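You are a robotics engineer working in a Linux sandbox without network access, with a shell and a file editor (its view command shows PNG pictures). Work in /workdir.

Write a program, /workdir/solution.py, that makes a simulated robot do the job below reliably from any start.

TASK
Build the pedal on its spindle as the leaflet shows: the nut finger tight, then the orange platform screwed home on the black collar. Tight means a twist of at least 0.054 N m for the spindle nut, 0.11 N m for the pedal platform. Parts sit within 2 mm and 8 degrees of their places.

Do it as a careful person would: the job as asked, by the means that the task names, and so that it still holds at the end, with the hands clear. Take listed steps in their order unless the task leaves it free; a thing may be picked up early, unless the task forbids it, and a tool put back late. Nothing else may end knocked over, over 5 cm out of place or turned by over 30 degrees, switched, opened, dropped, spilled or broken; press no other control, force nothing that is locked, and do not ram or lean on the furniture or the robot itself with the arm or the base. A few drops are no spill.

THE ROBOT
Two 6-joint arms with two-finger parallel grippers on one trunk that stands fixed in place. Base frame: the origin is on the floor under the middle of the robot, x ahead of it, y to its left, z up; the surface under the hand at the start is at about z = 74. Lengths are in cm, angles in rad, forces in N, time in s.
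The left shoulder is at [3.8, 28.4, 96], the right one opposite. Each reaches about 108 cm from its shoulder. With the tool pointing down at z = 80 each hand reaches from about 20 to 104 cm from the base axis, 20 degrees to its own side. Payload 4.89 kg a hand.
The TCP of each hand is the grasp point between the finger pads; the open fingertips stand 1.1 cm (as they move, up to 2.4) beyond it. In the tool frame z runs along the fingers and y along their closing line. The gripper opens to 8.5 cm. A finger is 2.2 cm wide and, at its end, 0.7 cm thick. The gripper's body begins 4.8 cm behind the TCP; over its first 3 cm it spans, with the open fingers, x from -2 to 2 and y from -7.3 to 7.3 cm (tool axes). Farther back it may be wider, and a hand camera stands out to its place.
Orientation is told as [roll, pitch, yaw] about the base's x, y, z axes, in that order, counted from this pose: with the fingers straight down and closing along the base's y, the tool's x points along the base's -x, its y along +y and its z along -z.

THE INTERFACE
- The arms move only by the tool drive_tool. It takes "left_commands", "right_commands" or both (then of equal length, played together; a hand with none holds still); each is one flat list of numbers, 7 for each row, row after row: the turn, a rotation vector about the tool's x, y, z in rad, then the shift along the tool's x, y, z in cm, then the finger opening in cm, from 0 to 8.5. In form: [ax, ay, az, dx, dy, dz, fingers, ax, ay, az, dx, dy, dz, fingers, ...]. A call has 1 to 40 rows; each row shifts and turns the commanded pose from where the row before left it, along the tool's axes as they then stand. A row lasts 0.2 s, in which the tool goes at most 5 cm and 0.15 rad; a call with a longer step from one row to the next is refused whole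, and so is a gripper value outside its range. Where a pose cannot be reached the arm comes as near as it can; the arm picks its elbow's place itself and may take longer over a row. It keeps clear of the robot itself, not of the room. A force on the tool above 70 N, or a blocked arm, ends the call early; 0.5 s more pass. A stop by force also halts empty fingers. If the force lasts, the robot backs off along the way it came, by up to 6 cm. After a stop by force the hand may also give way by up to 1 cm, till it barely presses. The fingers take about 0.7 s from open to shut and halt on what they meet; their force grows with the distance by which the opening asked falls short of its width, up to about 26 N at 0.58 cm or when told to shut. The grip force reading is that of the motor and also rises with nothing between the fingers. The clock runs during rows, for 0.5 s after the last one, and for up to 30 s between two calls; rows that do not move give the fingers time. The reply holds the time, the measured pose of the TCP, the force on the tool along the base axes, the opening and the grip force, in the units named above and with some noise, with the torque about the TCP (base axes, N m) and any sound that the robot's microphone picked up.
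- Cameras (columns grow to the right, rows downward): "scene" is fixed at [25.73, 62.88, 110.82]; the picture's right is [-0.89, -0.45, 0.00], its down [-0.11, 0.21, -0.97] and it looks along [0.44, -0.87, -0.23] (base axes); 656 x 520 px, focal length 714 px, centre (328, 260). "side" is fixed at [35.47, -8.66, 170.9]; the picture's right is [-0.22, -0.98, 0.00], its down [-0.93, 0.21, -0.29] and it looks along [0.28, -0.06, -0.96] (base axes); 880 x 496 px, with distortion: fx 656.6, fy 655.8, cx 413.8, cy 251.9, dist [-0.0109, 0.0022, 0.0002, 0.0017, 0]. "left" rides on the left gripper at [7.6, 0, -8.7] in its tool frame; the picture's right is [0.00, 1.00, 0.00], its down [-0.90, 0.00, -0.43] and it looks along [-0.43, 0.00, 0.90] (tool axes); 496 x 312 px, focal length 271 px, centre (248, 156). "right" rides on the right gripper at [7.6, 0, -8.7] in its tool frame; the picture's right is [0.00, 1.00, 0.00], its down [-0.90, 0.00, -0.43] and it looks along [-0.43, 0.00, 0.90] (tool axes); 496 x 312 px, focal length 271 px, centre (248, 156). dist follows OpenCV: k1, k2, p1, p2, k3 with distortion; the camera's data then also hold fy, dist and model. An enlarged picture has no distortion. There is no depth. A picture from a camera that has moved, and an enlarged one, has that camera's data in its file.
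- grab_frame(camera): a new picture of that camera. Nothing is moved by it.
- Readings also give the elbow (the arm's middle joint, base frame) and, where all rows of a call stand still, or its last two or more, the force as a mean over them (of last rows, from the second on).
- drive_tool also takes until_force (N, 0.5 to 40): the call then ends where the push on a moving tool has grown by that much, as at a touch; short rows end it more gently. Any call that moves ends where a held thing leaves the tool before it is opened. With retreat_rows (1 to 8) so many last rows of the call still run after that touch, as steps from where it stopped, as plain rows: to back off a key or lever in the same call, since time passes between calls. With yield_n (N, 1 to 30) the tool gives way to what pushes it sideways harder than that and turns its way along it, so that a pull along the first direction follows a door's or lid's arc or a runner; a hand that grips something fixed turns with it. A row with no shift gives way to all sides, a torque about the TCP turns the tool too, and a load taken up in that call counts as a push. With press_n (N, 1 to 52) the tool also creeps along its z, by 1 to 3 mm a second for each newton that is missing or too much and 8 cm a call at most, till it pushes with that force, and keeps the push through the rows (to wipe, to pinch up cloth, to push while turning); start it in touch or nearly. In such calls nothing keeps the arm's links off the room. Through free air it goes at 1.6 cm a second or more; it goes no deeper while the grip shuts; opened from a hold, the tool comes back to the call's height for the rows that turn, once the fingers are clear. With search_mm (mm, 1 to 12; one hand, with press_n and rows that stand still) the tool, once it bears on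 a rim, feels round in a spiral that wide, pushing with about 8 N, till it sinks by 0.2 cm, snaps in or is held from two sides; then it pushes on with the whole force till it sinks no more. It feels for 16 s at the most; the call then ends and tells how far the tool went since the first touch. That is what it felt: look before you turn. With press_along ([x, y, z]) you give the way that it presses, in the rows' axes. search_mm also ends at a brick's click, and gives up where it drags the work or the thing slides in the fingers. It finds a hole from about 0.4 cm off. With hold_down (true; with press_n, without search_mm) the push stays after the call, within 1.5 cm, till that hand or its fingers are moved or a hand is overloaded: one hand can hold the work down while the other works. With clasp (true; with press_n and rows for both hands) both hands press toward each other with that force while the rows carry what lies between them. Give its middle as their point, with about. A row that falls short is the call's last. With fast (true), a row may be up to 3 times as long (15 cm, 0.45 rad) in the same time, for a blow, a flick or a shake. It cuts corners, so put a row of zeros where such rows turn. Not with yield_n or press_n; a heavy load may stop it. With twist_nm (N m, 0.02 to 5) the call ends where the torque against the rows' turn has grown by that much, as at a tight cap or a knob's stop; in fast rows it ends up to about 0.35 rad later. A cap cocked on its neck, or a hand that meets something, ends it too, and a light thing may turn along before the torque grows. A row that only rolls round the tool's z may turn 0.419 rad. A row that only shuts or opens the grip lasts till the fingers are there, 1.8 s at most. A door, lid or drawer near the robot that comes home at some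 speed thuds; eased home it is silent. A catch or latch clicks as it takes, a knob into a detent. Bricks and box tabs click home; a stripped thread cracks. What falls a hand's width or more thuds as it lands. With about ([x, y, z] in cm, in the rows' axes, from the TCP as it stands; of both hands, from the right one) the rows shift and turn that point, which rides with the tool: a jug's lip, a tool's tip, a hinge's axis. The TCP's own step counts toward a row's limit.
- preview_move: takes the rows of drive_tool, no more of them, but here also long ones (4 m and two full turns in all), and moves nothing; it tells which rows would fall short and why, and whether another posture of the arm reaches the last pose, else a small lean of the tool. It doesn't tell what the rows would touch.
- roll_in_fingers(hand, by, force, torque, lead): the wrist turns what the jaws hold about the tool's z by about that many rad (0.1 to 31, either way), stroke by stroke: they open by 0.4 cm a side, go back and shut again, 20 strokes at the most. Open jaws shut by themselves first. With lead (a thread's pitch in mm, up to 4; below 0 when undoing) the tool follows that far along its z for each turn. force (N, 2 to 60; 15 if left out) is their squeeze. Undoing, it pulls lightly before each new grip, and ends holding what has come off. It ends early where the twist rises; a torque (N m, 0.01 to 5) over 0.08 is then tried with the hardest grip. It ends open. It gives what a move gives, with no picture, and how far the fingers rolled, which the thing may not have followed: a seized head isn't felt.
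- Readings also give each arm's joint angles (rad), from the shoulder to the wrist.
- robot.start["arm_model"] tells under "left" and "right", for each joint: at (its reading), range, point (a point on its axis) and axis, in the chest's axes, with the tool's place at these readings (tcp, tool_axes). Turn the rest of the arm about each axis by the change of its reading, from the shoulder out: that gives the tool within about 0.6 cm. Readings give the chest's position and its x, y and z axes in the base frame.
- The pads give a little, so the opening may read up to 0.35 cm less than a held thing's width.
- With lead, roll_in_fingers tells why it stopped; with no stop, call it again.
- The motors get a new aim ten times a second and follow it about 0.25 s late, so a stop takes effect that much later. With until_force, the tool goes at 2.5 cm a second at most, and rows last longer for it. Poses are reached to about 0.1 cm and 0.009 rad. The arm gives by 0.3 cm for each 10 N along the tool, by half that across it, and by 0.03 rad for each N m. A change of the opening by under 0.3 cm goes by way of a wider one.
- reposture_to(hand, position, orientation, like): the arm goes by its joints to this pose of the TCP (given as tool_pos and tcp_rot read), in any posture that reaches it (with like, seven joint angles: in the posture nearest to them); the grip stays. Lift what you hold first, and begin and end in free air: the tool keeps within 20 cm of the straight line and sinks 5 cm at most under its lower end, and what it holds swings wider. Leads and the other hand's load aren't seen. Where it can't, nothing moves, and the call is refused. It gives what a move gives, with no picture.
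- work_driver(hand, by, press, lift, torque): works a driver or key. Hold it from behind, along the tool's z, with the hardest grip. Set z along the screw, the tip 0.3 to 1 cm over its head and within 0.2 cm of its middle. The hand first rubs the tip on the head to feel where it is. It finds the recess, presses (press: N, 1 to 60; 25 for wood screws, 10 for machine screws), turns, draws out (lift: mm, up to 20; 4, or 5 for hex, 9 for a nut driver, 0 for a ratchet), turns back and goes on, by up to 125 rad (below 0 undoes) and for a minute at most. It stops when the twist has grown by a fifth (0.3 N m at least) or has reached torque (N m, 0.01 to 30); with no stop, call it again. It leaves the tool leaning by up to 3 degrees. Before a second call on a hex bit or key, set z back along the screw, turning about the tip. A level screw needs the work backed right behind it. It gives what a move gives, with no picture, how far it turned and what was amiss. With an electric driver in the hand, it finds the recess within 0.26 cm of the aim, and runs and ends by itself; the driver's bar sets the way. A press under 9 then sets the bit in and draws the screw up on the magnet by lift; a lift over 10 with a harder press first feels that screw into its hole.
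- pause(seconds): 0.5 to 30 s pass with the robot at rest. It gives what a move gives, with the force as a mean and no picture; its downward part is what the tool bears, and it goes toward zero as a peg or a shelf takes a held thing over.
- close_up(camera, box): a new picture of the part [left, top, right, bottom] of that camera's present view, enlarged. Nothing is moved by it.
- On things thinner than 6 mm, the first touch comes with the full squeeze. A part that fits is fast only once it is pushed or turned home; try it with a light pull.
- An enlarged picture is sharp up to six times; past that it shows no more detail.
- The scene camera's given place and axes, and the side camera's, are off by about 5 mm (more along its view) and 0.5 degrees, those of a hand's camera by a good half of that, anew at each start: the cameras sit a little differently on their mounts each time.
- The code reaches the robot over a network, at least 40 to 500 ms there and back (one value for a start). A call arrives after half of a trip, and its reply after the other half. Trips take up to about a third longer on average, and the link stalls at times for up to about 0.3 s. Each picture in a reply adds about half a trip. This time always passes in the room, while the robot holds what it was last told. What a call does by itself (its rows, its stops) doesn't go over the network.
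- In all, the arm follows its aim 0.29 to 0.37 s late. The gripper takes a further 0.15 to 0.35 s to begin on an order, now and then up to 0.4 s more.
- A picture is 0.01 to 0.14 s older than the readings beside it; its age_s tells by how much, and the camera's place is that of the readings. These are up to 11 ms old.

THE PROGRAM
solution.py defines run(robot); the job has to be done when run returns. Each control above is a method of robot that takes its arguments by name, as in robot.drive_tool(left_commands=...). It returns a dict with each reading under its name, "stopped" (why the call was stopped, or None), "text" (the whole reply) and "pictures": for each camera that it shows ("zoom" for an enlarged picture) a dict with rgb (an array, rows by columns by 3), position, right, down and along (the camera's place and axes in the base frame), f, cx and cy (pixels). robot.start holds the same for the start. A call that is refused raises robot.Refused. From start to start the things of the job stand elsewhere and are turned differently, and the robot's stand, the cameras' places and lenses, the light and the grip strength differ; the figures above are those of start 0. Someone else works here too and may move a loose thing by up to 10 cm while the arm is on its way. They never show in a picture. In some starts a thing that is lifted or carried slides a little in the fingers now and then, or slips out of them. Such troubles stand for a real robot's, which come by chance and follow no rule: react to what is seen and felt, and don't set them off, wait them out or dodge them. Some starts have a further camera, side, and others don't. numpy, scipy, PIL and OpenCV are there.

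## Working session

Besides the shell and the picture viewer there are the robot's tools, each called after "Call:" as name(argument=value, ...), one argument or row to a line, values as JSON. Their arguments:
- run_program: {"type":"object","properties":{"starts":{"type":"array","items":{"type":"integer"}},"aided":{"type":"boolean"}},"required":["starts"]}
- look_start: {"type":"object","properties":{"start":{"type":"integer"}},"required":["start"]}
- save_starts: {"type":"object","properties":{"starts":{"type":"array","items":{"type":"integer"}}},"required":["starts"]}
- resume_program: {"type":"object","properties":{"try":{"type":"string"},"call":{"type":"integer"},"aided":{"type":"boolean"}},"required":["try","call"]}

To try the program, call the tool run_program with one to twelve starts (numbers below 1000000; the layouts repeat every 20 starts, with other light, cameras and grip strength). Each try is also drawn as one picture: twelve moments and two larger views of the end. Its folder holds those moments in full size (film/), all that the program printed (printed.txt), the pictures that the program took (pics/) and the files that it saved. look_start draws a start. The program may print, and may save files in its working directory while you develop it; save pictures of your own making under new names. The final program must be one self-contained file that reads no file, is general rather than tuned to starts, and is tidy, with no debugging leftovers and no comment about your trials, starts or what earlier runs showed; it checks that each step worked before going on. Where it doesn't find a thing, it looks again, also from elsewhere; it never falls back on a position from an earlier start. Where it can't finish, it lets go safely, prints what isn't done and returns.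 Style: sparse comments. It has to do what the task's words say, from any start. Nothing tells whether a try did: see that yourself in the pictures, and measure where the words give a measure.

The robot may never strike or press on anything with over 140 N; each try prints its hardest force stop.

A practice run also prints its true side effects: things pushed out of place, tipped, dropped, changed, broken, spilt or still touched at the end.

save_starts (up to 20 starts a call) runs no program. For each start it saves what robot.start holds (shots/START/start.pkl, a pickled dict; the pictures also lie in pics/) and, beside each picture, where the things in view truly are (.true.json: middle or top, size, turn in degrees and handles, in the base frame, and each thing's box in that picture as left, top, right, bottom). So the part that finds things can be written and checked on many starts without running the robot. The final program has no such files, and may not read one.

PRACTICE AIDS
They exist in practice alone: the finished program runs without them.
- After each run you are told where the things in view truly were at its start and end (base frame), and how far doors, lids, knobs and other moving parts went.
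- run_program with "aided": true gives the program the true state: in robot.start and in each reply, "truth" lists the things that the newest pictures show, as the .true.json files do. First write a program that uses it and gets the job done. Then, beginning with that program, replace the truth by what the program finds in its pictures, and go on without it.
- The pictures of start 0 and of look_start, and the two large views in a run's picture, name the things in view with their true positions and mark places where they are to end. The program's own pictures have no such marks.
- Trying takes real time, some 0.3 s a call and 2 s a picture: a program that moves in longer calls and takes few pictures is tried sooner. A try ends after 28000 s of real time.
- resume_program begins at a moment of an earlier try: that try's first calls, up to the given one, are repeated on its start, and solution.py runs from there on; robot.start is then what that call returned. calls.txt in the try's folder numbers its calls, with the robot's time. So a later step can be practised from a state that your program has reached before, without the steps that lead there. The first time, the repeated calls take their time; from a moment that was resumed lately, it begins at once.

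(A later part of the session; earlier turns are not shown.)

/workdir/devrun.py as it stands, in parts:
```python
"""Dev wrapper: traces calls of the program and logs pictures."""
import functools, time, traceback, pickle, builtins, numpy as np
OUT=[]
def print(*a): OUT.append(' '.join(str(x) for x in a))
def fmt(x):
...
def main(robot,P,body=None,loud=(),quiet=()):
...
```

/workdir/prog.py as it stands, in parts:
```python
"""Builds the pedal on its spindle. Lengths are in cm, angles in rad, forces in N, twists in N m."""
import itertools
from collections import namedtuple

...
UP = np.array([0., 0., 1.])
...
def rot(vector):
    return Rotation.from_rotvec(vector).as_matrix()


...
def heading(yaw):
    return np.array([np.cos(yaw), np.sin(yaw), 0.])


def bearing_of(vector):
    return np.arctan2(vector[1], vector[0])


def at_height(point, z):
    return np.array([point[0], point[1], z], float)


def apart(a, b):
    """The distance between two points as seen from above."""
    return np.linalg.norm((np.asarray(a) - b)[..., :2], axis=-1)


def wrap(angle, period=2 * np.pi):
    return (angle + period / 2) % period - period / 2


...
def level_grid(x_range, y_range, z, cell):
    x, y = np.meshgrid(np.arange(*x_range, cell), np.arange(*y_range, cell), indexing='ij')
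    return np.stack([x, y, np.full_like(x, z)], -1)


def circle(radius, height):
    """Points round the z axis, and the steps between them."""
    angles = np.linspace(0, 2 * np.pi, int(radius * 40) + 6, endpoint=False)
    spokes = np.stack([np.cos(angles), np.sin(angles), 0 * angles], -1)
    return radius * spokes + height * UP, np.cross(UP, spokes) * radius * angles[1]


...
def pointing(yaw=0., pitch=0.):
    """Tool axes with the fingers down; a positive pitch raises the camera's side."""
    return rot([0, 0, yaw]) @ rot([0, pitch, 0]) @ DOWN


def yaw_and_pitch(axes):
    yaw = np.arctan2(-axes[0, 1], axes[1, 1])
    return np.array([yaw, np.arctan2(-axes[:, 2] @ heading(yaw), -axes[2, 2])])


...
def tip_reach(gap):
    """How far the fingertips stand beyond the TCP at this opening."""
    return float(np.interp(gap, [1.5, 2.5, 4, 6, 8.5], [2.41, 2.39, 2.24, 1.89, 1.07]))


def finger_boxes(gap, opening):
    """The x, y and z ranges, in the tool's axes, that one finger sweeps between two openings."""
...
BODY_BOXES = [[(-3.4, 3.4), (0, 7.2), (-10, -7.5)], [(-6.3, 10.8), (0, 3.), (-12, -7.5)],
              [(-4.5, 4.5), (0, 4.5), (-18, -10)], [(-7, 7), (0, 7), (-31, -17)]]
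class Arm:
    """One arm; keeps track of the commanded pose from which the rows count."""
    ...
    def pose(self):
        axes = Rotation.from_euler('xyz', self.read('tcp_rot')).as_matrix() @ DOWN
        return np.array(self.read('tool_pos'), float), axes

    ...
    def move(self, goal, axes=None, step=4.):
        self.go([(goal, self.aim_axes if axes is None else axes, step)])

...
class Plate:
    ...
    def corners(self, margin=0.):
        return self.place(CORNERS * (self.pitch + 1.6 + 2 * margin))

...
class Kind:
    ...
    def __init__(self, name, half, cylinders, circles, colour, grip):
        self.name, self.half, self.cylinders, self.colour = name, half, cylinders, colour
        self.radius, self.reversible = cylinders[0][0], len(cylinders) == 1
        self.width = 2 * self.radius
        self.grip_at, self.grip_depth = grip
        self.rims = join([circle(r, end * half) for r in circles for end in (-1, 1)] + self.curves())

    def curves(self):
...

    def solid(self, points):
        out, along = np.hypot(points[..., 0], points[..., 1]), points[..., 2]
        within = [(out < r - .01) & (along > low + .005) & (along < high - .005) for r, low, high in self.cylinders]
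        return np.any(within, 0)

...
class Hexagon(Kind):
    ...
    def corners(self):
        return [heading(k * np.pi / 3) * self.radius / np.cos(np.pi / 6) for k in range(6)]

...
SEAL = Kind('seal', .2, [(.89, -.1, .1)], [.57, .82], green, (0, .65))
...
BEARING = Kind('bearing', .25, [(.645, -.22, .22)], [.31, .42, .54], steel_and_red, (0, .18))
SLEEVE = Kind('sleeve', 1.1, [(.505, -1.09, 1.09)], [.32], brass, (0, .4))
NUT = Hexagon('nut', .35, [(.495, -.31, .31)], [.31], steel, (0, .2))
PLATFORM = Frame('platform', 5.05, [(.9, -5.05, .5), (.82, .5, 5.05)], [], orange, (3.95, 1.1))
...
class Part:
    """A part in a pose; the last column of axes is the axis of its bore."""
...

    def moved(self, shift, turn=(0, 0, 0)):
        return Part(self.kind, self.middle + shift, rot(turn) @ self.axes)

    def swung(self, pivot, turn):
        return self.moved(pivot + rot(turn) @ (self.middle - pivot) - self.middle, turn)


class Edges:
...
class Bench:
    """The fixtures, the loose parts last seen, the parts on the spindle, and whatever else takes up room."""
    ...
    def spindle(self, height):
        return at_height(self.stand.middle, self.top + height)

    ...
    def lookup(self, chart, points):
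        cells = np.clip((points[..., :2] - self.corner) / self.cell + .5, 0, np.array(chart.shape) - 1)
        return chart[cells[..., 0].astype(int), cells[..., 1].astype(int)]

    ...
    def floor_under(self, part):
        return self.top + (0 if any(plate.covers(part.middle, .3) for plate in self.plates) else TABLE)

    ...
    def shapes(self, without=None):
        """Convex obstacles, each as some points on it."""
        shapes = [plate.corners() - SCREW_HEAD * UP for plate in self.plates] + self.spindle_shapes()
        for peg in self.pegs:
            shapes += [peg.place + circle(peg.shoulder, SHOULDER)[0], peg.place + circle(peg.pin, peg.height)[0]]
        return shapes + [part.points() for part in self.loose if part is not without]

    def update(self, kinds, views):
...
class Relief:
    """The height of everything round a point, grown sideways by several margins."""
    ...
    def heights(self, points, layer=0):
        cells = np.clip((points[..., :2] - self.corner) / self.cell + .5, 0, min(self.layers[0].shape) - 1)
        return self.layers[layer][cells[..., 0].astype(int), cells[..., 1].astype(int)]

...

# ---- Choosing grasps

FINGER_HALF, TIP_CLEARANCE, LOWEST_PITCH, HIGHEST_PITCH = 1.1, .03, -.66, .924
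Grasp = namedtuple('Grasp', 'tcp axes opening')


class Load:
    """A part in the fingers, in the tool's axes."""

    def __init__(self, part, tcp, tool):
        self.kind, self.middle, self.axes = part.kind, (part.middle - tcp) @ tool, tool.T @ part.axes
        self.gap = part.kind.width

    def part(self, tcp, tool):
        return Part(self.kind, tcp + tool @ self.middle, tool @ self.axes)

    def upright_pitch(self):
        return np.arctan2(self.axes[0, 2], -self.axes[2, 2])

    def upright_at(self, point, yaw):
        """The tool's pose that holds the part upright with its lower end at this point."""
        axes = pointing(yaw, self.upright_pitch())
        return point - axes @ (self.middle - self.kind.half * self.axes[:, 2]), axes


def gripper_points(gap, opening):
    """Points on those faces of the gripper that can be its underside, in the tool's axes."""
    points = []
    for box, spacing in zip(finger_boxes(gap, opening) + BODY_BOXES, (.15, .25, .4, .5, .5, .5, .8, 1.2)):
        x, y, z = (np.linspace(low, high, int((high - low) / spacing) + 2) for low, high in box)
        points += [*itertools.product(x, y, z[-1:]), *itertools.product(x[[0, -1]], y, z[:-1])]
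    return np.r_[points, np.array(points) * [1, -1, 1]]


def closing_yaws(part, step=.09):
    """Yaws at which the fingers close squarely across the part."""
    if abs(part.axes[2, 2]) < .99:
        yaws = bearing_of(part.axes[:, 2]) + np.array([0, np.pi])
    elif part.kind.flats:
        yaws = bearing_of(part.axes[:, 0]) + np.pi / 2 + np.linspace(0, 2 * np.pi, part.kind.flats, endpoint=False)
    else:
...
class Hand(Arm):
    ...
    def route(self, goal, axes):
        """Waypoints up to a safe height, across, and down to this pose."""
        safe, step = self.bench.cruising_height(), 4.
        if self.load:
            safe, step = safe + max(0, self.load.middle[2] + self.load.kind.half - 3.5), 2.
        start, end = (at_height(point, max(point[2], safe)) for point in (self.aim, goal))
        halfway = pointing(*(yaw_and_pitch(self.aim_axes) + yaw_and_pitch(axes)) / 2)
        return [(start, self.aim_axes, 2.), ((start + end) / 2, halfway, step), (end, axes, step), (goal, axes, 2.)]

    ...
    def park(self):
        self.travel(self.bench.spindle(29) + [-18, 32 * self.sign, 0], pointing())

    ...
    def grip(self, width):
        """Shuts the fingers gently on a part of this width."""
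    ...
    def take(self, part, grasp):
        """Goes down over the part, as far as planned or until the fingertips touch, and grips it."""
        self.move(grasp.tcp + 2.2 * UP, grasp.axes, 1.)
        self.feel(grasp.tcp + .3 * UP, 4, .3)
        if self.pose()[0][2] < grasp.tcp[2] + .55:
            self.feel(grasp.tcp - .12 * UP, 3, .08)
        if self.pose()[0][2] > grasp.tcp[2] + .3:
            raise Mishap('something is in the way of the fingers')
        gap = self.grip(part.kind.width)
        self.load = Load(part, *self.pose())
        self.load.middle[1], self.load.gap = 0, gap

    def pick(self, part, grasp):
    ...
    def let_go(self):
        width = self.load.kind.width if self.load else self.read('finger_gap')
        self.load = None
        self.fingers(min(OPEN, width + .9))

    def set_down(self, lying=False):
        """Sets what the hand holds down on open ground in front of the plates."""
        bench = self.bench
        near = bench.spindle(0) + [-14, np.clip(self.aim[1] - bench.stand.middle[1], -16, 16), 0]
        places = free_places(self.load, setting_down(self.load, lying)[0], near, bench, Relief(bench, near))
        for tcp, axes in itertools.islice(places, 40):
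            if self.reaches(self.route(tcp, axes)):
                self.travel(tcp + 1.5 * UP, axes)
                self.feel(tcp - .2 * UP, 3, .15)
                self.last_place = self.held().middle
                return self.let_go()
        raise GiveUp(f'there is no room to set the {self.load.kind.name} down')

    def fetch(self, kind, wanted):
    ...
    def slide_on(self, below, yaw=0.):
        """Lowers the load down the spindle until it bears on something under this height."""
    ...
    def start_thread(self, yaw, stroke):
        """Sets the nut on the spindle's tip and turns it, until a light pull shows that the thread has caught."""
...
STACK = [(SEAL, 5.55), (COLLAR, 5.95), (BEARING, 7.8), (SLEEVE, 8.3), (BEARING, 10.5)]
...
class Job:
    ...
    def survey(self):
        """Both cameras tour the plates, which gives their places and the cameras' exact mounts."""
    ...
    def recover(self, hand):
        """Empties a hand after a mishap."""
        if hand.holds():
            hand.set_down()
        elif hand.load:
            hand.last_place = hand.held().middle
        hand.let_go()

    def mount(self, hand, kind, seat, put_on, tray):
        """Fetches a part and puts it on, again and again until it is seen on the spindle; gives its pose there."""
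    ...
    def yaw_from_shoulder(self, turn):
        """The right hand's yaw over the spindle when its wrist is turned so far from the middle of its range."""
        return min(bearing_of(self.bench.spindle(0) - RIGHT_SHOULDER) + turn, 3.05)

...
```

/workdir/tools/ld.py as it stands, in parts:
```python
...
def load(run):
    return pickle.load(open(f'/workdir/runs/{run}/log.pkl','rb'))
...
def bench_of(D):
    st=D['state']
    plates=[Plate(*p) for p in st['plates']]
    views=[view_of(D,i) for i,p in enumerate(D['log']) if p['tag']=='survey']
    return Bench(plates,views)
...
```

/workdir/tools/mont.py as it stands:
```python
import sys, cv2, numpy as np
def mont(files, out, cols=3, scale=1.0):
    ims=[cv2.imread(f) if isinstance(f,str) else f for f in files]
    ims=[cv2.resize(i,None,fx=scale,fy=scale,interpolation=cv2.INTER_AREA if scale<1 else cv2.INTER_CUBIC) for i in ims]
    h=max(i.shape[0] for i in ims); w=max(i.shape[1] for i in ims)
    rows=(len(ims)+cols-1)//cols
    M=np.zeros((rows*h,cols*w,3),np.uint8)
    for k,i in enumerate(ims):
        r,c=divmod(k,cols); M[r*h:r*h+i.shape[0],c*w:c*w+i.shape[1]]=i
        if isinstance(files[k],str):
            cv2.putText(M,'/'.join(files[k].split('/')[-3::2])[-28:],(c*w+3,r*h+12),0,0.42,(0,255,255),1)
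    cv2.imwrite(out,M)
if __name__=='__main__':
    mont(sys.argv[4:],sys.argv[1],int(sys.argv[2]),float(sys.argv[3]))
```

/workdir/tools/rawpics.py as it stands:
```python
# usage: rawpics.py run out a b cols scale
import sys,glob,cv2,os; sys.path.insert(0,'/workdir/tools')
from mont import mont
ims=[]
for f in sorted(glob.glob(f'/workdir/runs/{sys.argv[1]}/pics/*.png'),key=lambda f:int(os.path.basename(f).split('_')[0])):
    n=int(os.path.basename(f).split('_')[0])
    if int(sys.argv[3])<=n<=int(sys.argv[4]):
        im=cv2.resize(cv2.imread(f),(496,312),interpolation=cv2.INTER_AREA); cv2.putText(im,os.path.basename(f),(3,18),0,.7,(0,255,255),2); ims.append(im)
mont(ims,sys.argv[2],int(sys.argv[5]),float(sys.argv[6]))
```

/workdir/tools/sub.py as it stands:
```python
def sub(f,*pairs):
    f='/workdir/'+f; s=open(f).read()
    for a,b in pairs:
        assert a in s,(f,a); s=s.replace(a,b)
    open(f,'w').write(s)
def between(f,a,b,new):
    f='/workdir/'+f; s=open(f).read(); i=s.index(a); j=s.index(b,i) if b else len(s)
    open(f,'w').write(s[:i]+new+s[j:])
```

View /workdir/view/a.png

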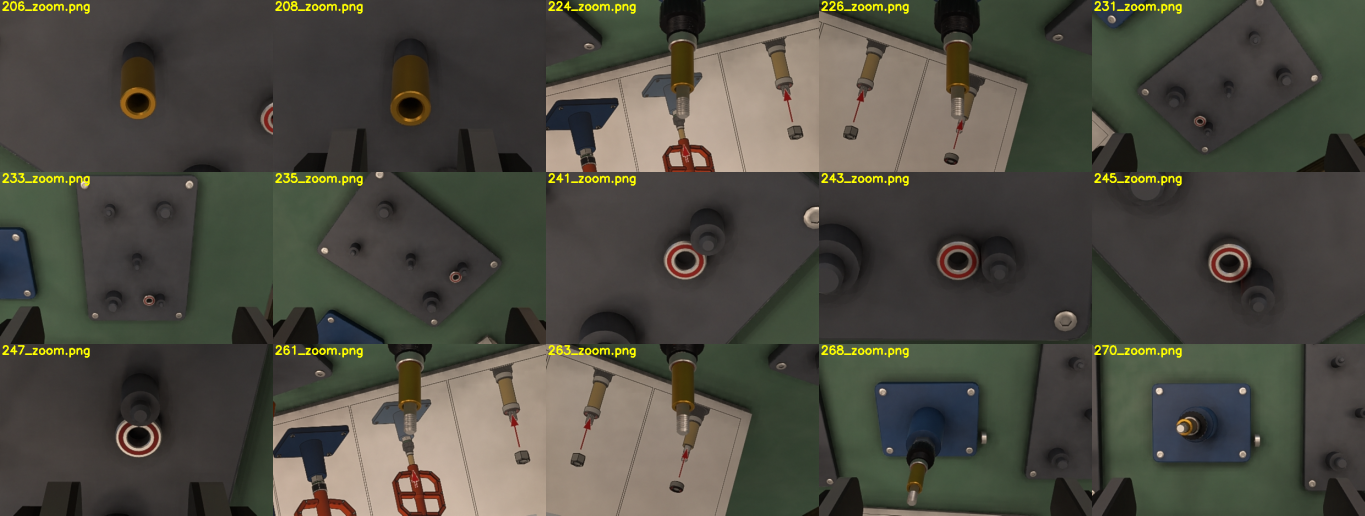

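```bash
cd /workdir; ls runs/026_start50/pics | grep png | sed 's/.png//' | sort -n | awk -F_ '$1>185 && $1<330' | tr '\n' ' '; echo; grep -E 'close|grab' runs/026_start50/calls.txt | awk '$1>185 && $1<330 {printf "%s ",$1}'; echo; grep -cE 'close|grab' runs/026_start50/calls.txt; ls runs/026_start50/pics/*.png | wc -l; cat runs/026_start50/pics/268_zoom.json | head -30;  python3 tools/rawpics.py 026_start50 view/a.png 268 330 5 .55
```

```text
187_zoom 192_zoom 194_zoom 196_zoom 202_zoom 204_zoom 206_zoom 208_zoom 224_zoom 226_zoom 231_zoom 233_zoom 235_zoom 241_zoom 243_zoom 245_zoom 247_zoom 261_zoom 263_zoom 268_zoom 270_zoom 272_zoom 277_zoom 280_zoom 282_zoom 285_zoom 302_zoom 304_zoom 306_zoom 311_zoom 314_zoom 316_zoom 321_zoom 323_zoom 325_zoom 
191 193 198 200 202 207 209 211 213 225 227 232 234 236 241 243 245 248 264 266 268 273 275 277 282 284 286 291 293 295 300 302 304 309 311 313 318 320 322 327 329 
277
281
{"position": [53.34, 0.77, 99.63], "right": [0.0011, 1.0, 0.0031], "down": [0.9036, -0.0023, 0.4283], "along": [0.4283, 0.0023, -0.9036], "f": 487.1, "cx": 246.2, "cy": 153.3, "age_s": 0.111}
```

View /workdir/view/a.png

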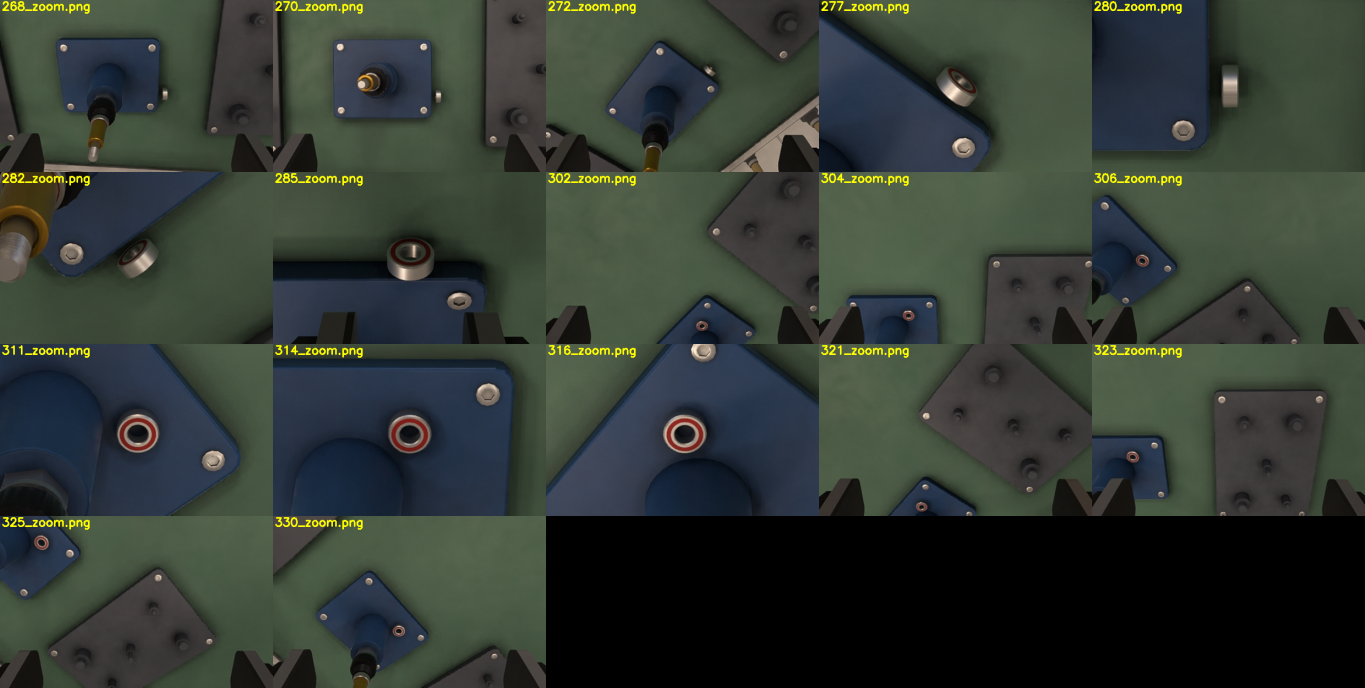

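```bash
cd /workdir; python3 - <<'EOF'
import pickle,numpy as np
S=pickle.load(open('shots/0/start.pkl','rb'))
m=S['arm_model']['right']
print(type(m), m.keys() if isinstance(m,dict) else len(m))
import json; print(json.dumps(m,default=lambda x:np.round(x,2).tolist())[:1800])
print(S['right_tool_pos'])
EOF
grep -h "take(<platform" -A1 runs/025_start*/trace.txt | cut -c1-60 | head -3; grep -h "pick -> " runs/025_start*/trace.txt | grep "gap1.8[0-9]*/" | grep -o "F\[[^]]*\]" | tr '\n' ' '
```

```text
<class 'dict'> dict_keys(['at', 'range', 'point', 'axis', 'slides', 'tcp', 'tool_axes'])
{"at": [-0.10926, 0.06475, 0.0, 1.63031, 1.69489, 1.57097, -0.10961], "range": [[-2.96706, 2.96706], [-1.65806, 1.95477], [0.0, 0.0], [0.03491, 2.86234], [-1.15192, 4.76475], [-2.96706, 2.96706], [-3.05433, 3.05433]], "point": [[6.0, -42.0, 0.0], [7.5, -28.28, 0.0], [7.5, -28.28, 0.0], [8.81, -41.6, 42.41], [47.48, -45.84, 37.56], [48.86, -33.22, 37.56], [58.8, -34.31, 27.56]], "axis": [[0.0, 0.0, 1.0], [0.109, 0.994, 0.0], [0.0, 0.0, 0.0], [0.109, 0.994, 0.0], [-0.109, -0.994, 0.0], [-0.994, 0.109, 0.0001], [-0.0001, -0.0001, -1.0]], "slides": [false, false, false, false, false, false, false], "tcp": [58.8, -34.31, 13.35], "tool_axes": [[-1.0, -0.0003, 0.0001], [-0.0003, 1.0, -0.0001], [-0.0001, -0.0001, -1.0]]}
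[58.81, -34.3, 109.33]
n374 t618    r.take(<platform [72.65, -28.95, 81.1] tilt0 ya
      STOP drive_tool stopped in row 10 (right hand): the he
--
F[0.0, 0.4, 0.5] F[-0.3, 0.2, -1.2] F[0.1, -0.6, -0.4] F[-0.1, 0.0, -0.9] F[0.1, -0.4, 0.2] F[-0.6, 0.2, -1.7] F[-0.3, 0.0, 0.3] F[1.0, 0.5, -0.9] F[-0.3, 0.0, 0.0] F[0.2, -0.3, -0.9] F[0.1, 0.1, 0.4] F[1.3, -1.3, -2.2] F[0.6, -0.1, 0.0] F[-0.1, 1.0, -0.9] F[-0.2, -0.6, 0.6] F[0.4, -0.6, -0.9] F[-0.9, -0.9, -1.2] F[0.6, 0.5, -1.5] F[0.3, 0.3, 0.0] F[0.3, -0.1, -1.6] F[-0.5, 0.0, -1.3] 
```

```bash
cd /workdir; cat > /tmp/e3.py <<'EOF'
import sys; sys.path.insert(0,'/workdir/tools')
from sub import *
open('/workdir/src/60_grasps.py','w').write('''# ---- Choosing grasps

FINGER_HALF, TIP_CLEARANCE, LOWEST_PITCH, HIGHEST_PITCH = 1.1, .03, -.66, 1.05
Grasp = namedtuple('Grasp', 'tcp axes width opening')


class Load:
    """A part in the fingers, in the tool's axes."""

    def __init__(self, part, tcp, tool):
        self.kind, self.middle, self.axes = part.kind, (part.middle - tcp) @ tool, tool.T @ part.axes
        self.endwise = abs(self.axes[1, 2]) > .7
        self.width = self.gap = 2 * (part.kind.half if self.endwise else part.kind.radius)

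    def part(self, tcp=np.zeros(3), tool=np.eye(3)):
        return Part(self.kind, tcp + tool @ self.middle, tool @ self.axes)

    def upright_pitch(self):
        return np.arctan2(self.axes[0, 2], -self.axes[2, 2])

    def upright_at(self, point, yaw):
        """The tool's pose that holds the part upright with its lower end at this point."""
        axes = pointing(yaw, self.upright_pitch())
        return point - axes @ (self.middle - self.kind.half * self.axes[:, 2]), axes

    def purchase(self):
        """How well the pads cover the lines along which they touch the part; one is plenty."""
        if self.endwise:
            contacts, length = circle(.7 * self.kind.radius, 0)[0], 1.
        else:
            low, high = self.kind.handle
            contacts, length = np.linspace(low, high, 21)[:, None] * UP, max(1, (high - low) / .8)
        x, _, z = (self.middle + contacts @ self.axes.T).T
        return np.mean((abs(x) < FINGER_HALF - .12) & (z < tip_reach(self.width) - .06)) * length

    def setting_down(self, lying):
        """The pitch at which to set the part down, how far it then leans, and how far it has to fall."""
        kind = self.kind
        wanted = wrap(self.upright_pitch() + np.pi * np.array([-.5, .5] if lying else [0, kind.reversible]))
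        wanted = wanted * (not self.endwise)
        pitches = np.clip(wanted, -HIGHEST_PITCH if kind is PLATFORM and not lying else LOWEST_PITCH, HIGHEST_PITCH)
        best = np.argmin(abs(wanted - pitches))
        axes = pointing(0, pitches[best])
        fingers_end = axes[2, 2] * tip_reach(self.width) - FINGER_HALF * abs(axes[2, 0])
        drop = self.part(tool=axes).points()[:, 2].min() - fingers_end + TIP_CLEARANCE
        return pitches[best], abs(wanted - pitches)[best], max(drop, 0)


@functools.lru_cache
def gripper_points(gap, opening):
    """Points on those faces of the gripper that can be its underside, in the tool's axes."""
    points = []
    for box, spacing in zip(finger_boxes(gap, opening) + BODY_BOXES, (.15, .25, .4, .5, .5, .5, .8, 1.2)):
        x, y, z = (np.linspace(low, high, int((high - low) / spacing) + 2) for low, high in box)
        points += [*itertools.product(x, y, z[-1:]), *itertools.product(x[[0, -1]], y, z[:-1])]
    return np.r_[points, np.array(points) * [1, -1, 1]]


def closings(part, step):
    """The yaws at which the fingers close squarely on the part, each with the part's width that way."""
    kind, turns = part.kind, np.arange(4) * np.pi / 2
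    if abs(part.axes[2, 2]) < .99:
        ways = zip(bearing_of(part.axes[:, 2]) + turns, [kind.width, 2 * kind.half] * 2)
        ways = [(yaw, width) for yaw, width in ways if width == kind.width or width < 3 and not part.leaning]
    elif kind.flats:
        first = bearing_of(part.axes[:, 0]) + np.pi / 2
        ways = [(first + 2 * np.pi * k / kind.flats, kind.width) for k in range(kind.flats)]
    else:
        ways = [(k * step, kind.width) for k in range(-int(np.pi / step), int(np.pi / step) + 1)]
    return [(wrap(yaw), width) for yaw, width in ways if abs(wrap(yaw)) < 3.05]


def tcp_for(point, axes, width, aside, depth, floor):
    """The TCP that has this point so far aside and so far behind the tips, or as deep as the floor lets."""
    tips = point + axes @ [-aside, 0, depth]
    short = floor + TIP_CLEARANCE - (tips[2] - FINGER_HALF * abs(axes[2, 0]))
    return tips - axes[:, 2] * (tip_reach(width) + max(short, 0) / -axes[2, 2])


def clear_grasps(tcp, axes, width, relief):
    """The grasps at this pose that touch nothing else, each with a mark for the room that it leaves."""
    for extra in (1., .6):
        room = relief.room(tcp + gripper_points(width, width + extra) @ axes.T)
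        if room:
            yield np.log(room) + 1.5 * extra, Grasp(tcp, axes, width, width + extra)


def mounting_grasp(part, bench, relief):
    """The best grasp from straight above with which the part can go onto the spindle, if there is one."""
    kind, floor, options = part.kind, bench.floor_under(part), []
    for (yaw, width), aside in itertools.product(closings(part, .09), [0] if kind.flats else [0, -.3, .3]):
        if part.tilt < .01 and abs(yaw) < 2.4:
            axes = pointing(yaw)
            tcp = tcp_for(part.grip_point(), axes, width, aside, kind.grip_depth, floor)
            options += [(mark - .2 * abs(yaw) - 3 * abs(aside), grasp)
                        for mark, grasp in clear_grasps(tcp, axes, width, relief)]
    return max(options, key=lambda option: option[0])[1] if options else None


def shifting_grasps(part, bench, relief):
    """Ways, best first, to move the part into the open: (grasp, whether it has to be laid on its side for now)."""
    kind, floor, options = part.kind, bench.floor_under(part), []
    may_lean = {False: .58 * np.arctan(kind.radius / kind.half), True: .15}
    may_lie = part.tilt > 1 and kind.half > .8 * kind.radius
    for (yaw, width), pitch in itertools.product(closings(part, .2), np.linspace(LOWEST_PITCH, HIGHEST_PITCH, 14)):
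        axes = pointing(yaw, pitch)
        for aside in np.arange(-1.4 * kind.grain, 1.41 * kind.grain, .07):
            point = part.grip_point() if width == kind.width else part.middle
            tcp = tcp_for(point, axes, width, aside, .5 * kind.grain, floor)
            load = Load(part, tcp, axes)
            hold = min(load.purchase(), 1)
            for lying in [] if hold < .45 else [True] if load.endwise else {False, may_lie}:
                put_pitch, lean, drop = load.setting_down(lying)
                merit = 2 * hold - 2 * drop - 1.5 * lean - 3 * lying - .8 * abs(aside) / kind.grain
                merit -= .4 * abs(pitch) + .4 * abs(put_pitch) + .1 * abs(yaw)
                if lean < may_lean[lying] and drop < .7:
                    options += [(merit + .6 * mark, grasp, lying)
                                for mark, grasp in clear_grasps(tcp, axes, width, relief)]
    return [option[1:] for option in sorted(options, key=lambda option: -option[0])]


def free_places(load, pitch, near, bench, relief):
    """Poses, nearest first, at which the load can be let go on open, level ground well away from any edge."""
    kind, points = load.kind, gripper_points(load.width, load.width + 1)
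    spots = (near * [1, 1, 0] + level_grid((-12, 13), (-18, 19), 0, 1.5)).reshape(-1, 3)
    spots = spots[bench.lookup(bench.margin, spots) > 7]
    around = np.concatenate([circle(r, 0)[0] for r in np.arange(0, 4.5 + kind.half / 2, .4)])
    for spot in sorted(spots, key=lambda spot: apart(spot, near)):
        floors = relief.heights(spot + around)
        if np.ptp(floors) > .01 or floors.max() > bench.top + .01:
            continue
        for yaw in np.array([0, .4, -.4, .7, -.7, 1, -1, 1.3, -1.3]) * np.pi / 2:
            axes = pointing(yaw, pitch)
            lowest = min(load.part(tool=axes).points()[:, 2].min(), (points @ axes[2]).min() - TIP_CLEARANCE)
            tcp = at_height(spot - axes @ load.middle, floors[0] - lowest)
            if relief.room(tcp + points @ axes.T) > .4:
                yield tcp, axes


''')
sub('src/10_base.py',('import itertools\n','import functools\nimport itertools\n'))
sub('src/40_parts.py',
 ('''        self.grip_at, self.grip_depth = grip
''','''        self.grip_at, self.grip_depth = grip
        self.handle = next((low, high) for _, low, high in cylinders if low < self.grip_at < high)
'''),
 ('''    def solid(self, points):
        y, z = abs''','''    def bars(self):
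        """The frame as convex pieces, each given by its corners."""
        rims = [(self.outer[k:k + 2], np.clip(self.outer[k:k + 2], (.9, -3.2), (4.17, 4.5))) for k in range(5)]
        return [np.array([(face, side * y, z) for edge in edges for y, z in edge for face in (-.8, .8)])
                for edges in rims + [(self.windows[0][3:], self.windows[1][:2])] for side in (-1, 1)]

    def solid(self, points):
        y, z = abs'''),
 ('''    def moved(self, shift''','''    def grip_point(self):
        return self.middle + self.axes[:, 2] * self.kind.grip_at

    def moved(self, shift'''),
 ('''
    def swung(self, pivot, turn):
        return self.moved(pivot + rot(turn) @ (self.middle - pivot) - self.middle, turn)
''',''))
sub('src/50_bench.py',
 ('''        return shapes + [part.points() for part in self.loose if part is not without]
''','''        if without and without.kind is PLATFORM and not without.erect:
            shapes += [without.middle + bar @ without.axes.T for bar in PLATFORM.bars()]
        return shapes + [part.points() for part in self.loose if part is not without]
'''))
sub('src/70_hand.py',
 ('''            safe, step = safe + max(0, self.load.middle[2] + self.load.kind.half - 3.5), 2.''',
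  '''            safe, step = safe + max(0, np.linalg.norm(self.load.part().points(), axis=1).max() - 3.5), 2.'''),
 ('self.grip(part.kind.width)','self.grip(grasp.width)'),
 ('width = self.load.kind.width if self.load','width = self.load.width if self.load'),
 ('setting_down(self.load, lying)[0]','self.load.setting_down(lying)[0]'),
 ('''                return self.let_go()
''','''                self.let_go()
                return self.move(self.aim - 3.5 * axes[:, 2], step=1.)
'''))
EOF
python3 /tmp/e3.py; sh tools/build.sh; grep -n "swung\|grasp_at\|closing_yaws\|openings(" prog.py; python3 - <<'EOF'
import sys,time; sys.path.insert(0,'/workdir/tools')
from ld import *
D=load('028_start50'); b=bench_of(D)
b.fitted=[Part(k,b.spindle(s+k.half),np.eye(3)) for k,s in STACK[:4]]
for kind in (BEARING,NUT,SEAL,SLEEVE):
  for d in (2.2,2.45,2.6,2.8,3.2):
    out=[]
    if d<1.5+kind.radius: continue
    t=time.time()
    for ang in (0,1.0,1.57,2.38,3.1):
        p=Part(kind,b.spindle(kind.half)+d*heading(ang),np.eye(3)); r=Relief(b,p.middle,p)
        g=shifting_grasps(p,b,r); out.append((len(g),)+(tuple(yaw_and_pitch(g[0][0].axes).round(2).tolist()) if g else ()))
    print(kind.name,d,out,round((time.time()-t)/5,1))
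EOF
```

```text
bearing 2.2 [(0,), (0,), (0,), (0,), (0,)] 1.5
bearing 2.45 [(0,), (0,), (0,), (0,), (0,)] 1.7
bearing 2.6 [(0,), (2, 1.0, 1.05), (0,), (2, 2.4, 1.05), (0,)] 1.7
bearing 2.8 [(0,), (6, 1.0, 1.05), (2, 1.6, 0.92), (8, 2.4, 1.05), (6, 3.0, 1.05)] 1.6
bearing 3.2 [(6, -0.0, 0.39), (42, 1.0, 0.92), (40, 1.6, 0.79), (64, 2.4, 1.05), (59, 2.8, 1.05)] 1.5
nut 2.2 [(0,), (0,), (0,), (0,), (0,)] 0.5
nut 2.45 [(0,), (0,), (0,), (0,), (0,)] 0.5
nut 2.6 [(0,), (0,), (0,), (0,), (0,)] 0.4
nut 2.8 [(0,), (0,), (2, 1.57, 0.92), (2, 2.62, 1.05), (0,)] 0.4
nut 3.2 [(0,), (0,), (58, 1.57, 0.39), (44, -0.52, -0.4), (9, 2.62, 1.05)] 0.4
seal 2.45 [(0,), (0,), (0,), (0,), (0,)] 1.3
seal 2.6 [(0,), (2, 1.0, 1.05), (0,), (2, 2.4, 1.05), (0,)] 1.1
seal 2.8 [(0,), (4, 1.0, 0.92), (2, 1.6, 0.92), (6, 2.4, 1.05), (4, -3.0, 1.05)] 1.2
seal 3.2 [(2, -0.0, 0.39), (26, 1.0, 0.66), (18, 1.6, 0.79), (36, 2.4, 0.66), (32, -3.0, 1.05)] 1.3
sleeve 2.2 [(36, -0.0, 0.39), (180, 1.0, 0.39), (187, 1.6, 0.39), (229, -0.8, -0.4), (205, -0.0, -0.4)] 4.2
sleeve 2.45 [(76, -0.0, 0.39), (380, 1.0, 0.39), (418, 1.6, 0.39), (491, -0.8, -0.4), (483, -0.0, -0.4)] 4.6
sleeve 2.6 [(107, -0.0, 0.39), (500, 1.0, 0.39), (614, 1.6, 0.39), (706, -0.8, -0.4), (682, -0.0, -0.4)] 4.0
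sleeve 2.8 [(155, -0.0, 0.39), (726, 1.0, 0.39), (901, 1.6, 0.39), (1023, -0.8, -0.4), (989, -0.0, -0.4)] 4.3
sleeve 3.2 [(281, -0.0, 0.39), (1342, 1.0, 0.39), (1746, 1.6, 0.39), (1979, -0.8, -0.4), (2001, -0.0, -0.4)] 4.6
```

```bash
cd /workdir; python3 -c "import prog; print('ok')"; cat >> devrun.py <<'EOF'
def inject(P,spy,rng,plan):
    """Practice only: drops the load at a random row of its carry; plan = {kind name: times}."""
    drive=P.Arm.drive; pick=P.Hand.pick; sd=P.Hand.set_down; state=dict(left=None)
    def pick2(h,part,grasp):
        state['left']=None
        if plan.get(part.kind.name,0)>0 and abs(P.yaw_and_pitch(grasp.axes)[1])<.01 and part.tilt<.01:
            state['left']=int(rng.integers(*((9,32) if part.kind is P.PLATFORM else (5,22))))
        return pick(h,part,grasp)
    def drive2(h,rows,**o):
        if getattr(h,'load',None) and state['left'] is not None and not o:
            if state['left']>=len(rows): state['left']-=len(rows)-1
            else:
                k=state['left']; state['left']=None; plan[h.load.kind.name]-=1
                rows=rows[:k]+[list(r[:6])+[h.load.width+1.] for r in rows[k:k+3]]
                drive(h,rows); drive(h,[[0]*6+[0]])
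                print('      DROP',h.load.kind.name,'at',(h.pose()[0]-h.bench.spindle(0)).round(1).tolist())
                return 'injected: the held thing left the tool'
        elif o: state['left']=None
        return drive(h,rows,**o)
    P.Arm.drive=drive2; P.Hand.pick=pick2
def drop_test(P,spy,plan,kinds=range(7)):
    """Drops and fetches again; a part that cannot be fetched is skipped."""
    rng=np.random.default_rng(int(abs(spy.start['left_tool_pos'][0]*1e4+spy.start['right_tool_pos'][1]*1e3))+plan.pop('seed',0))
    inject(P,spy,rng,plan); job=P.Job(spy); job.survey()
    seats=P.STACK+[(P.NUT,P.NUT_SEAT),(P.PLATFORM,P.PLATFORM_SEAT)]
    for i,(k,s) in enumerate(seats):
        h=job.left if i<5 else job.right
        if i==5: job.left.park()
        if i not in kinds: continue
        try:
            if i<5: job.mount(h,k,s,lambda: h.slide_on((P.STEP if s<P.STEP else P.TIP)-.5),job.bench.trays[0])
            elif i==5: job.mount(h,k,s,lambda: h.start_thread(job.yaw_from_shoulder(2.7),5*np.pi/3),job.bench.trays[1])
            else: job.mount(h,k,s,lambda: h.slide_on(P.TIP-1),job.bench.trays[1])
            print('RESULT',k.name,'ok')
        except (P.GiveUp,P.Mishap) as e:
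            print('RESULT',k.name,'FAILED',e); builtins.print('FAILED',k.name,e)
            try: job.recover(h)
            except Exception: h.let_go()
        job.todo.remove(k)
EOF
cat > solution.py <<'EOF'
import sys; sys.path.insert(0,'/workdir')
import prog, devrun
lo=prog.Bench.lookouts
prog.Bench.lookouts=lambda s,near: lo(s,near)[:9]
def run(robot): devrun.main(robot, prog, lambda spy: devrun.drop_test(prog,spy,dict(seal=1,collar=1,bearing=2,sleeve=1,nut=1,platform=1)))
EOF
cp solution.py tools/drop_solution.py
sed -i "s/f\"G({np.round(x.tcp,2).tolist()} {fmt(x.axes)} op{x.opening:.2f})\"/f\"G({np.round(x.tcp,2).tolist()} {fmt(x.axes)} w{x.width:.2f} op{x.opening:.2f})\"/" devrun.py; grep -n "Grasp" devrun.py
```

```text
ok
10:    if n=='Grasp': return f"G({np.round(x.tcp,2).tolist()} {fmt(x.axes)} w{x.width:.2f} op{x.opening:.2f})"
```

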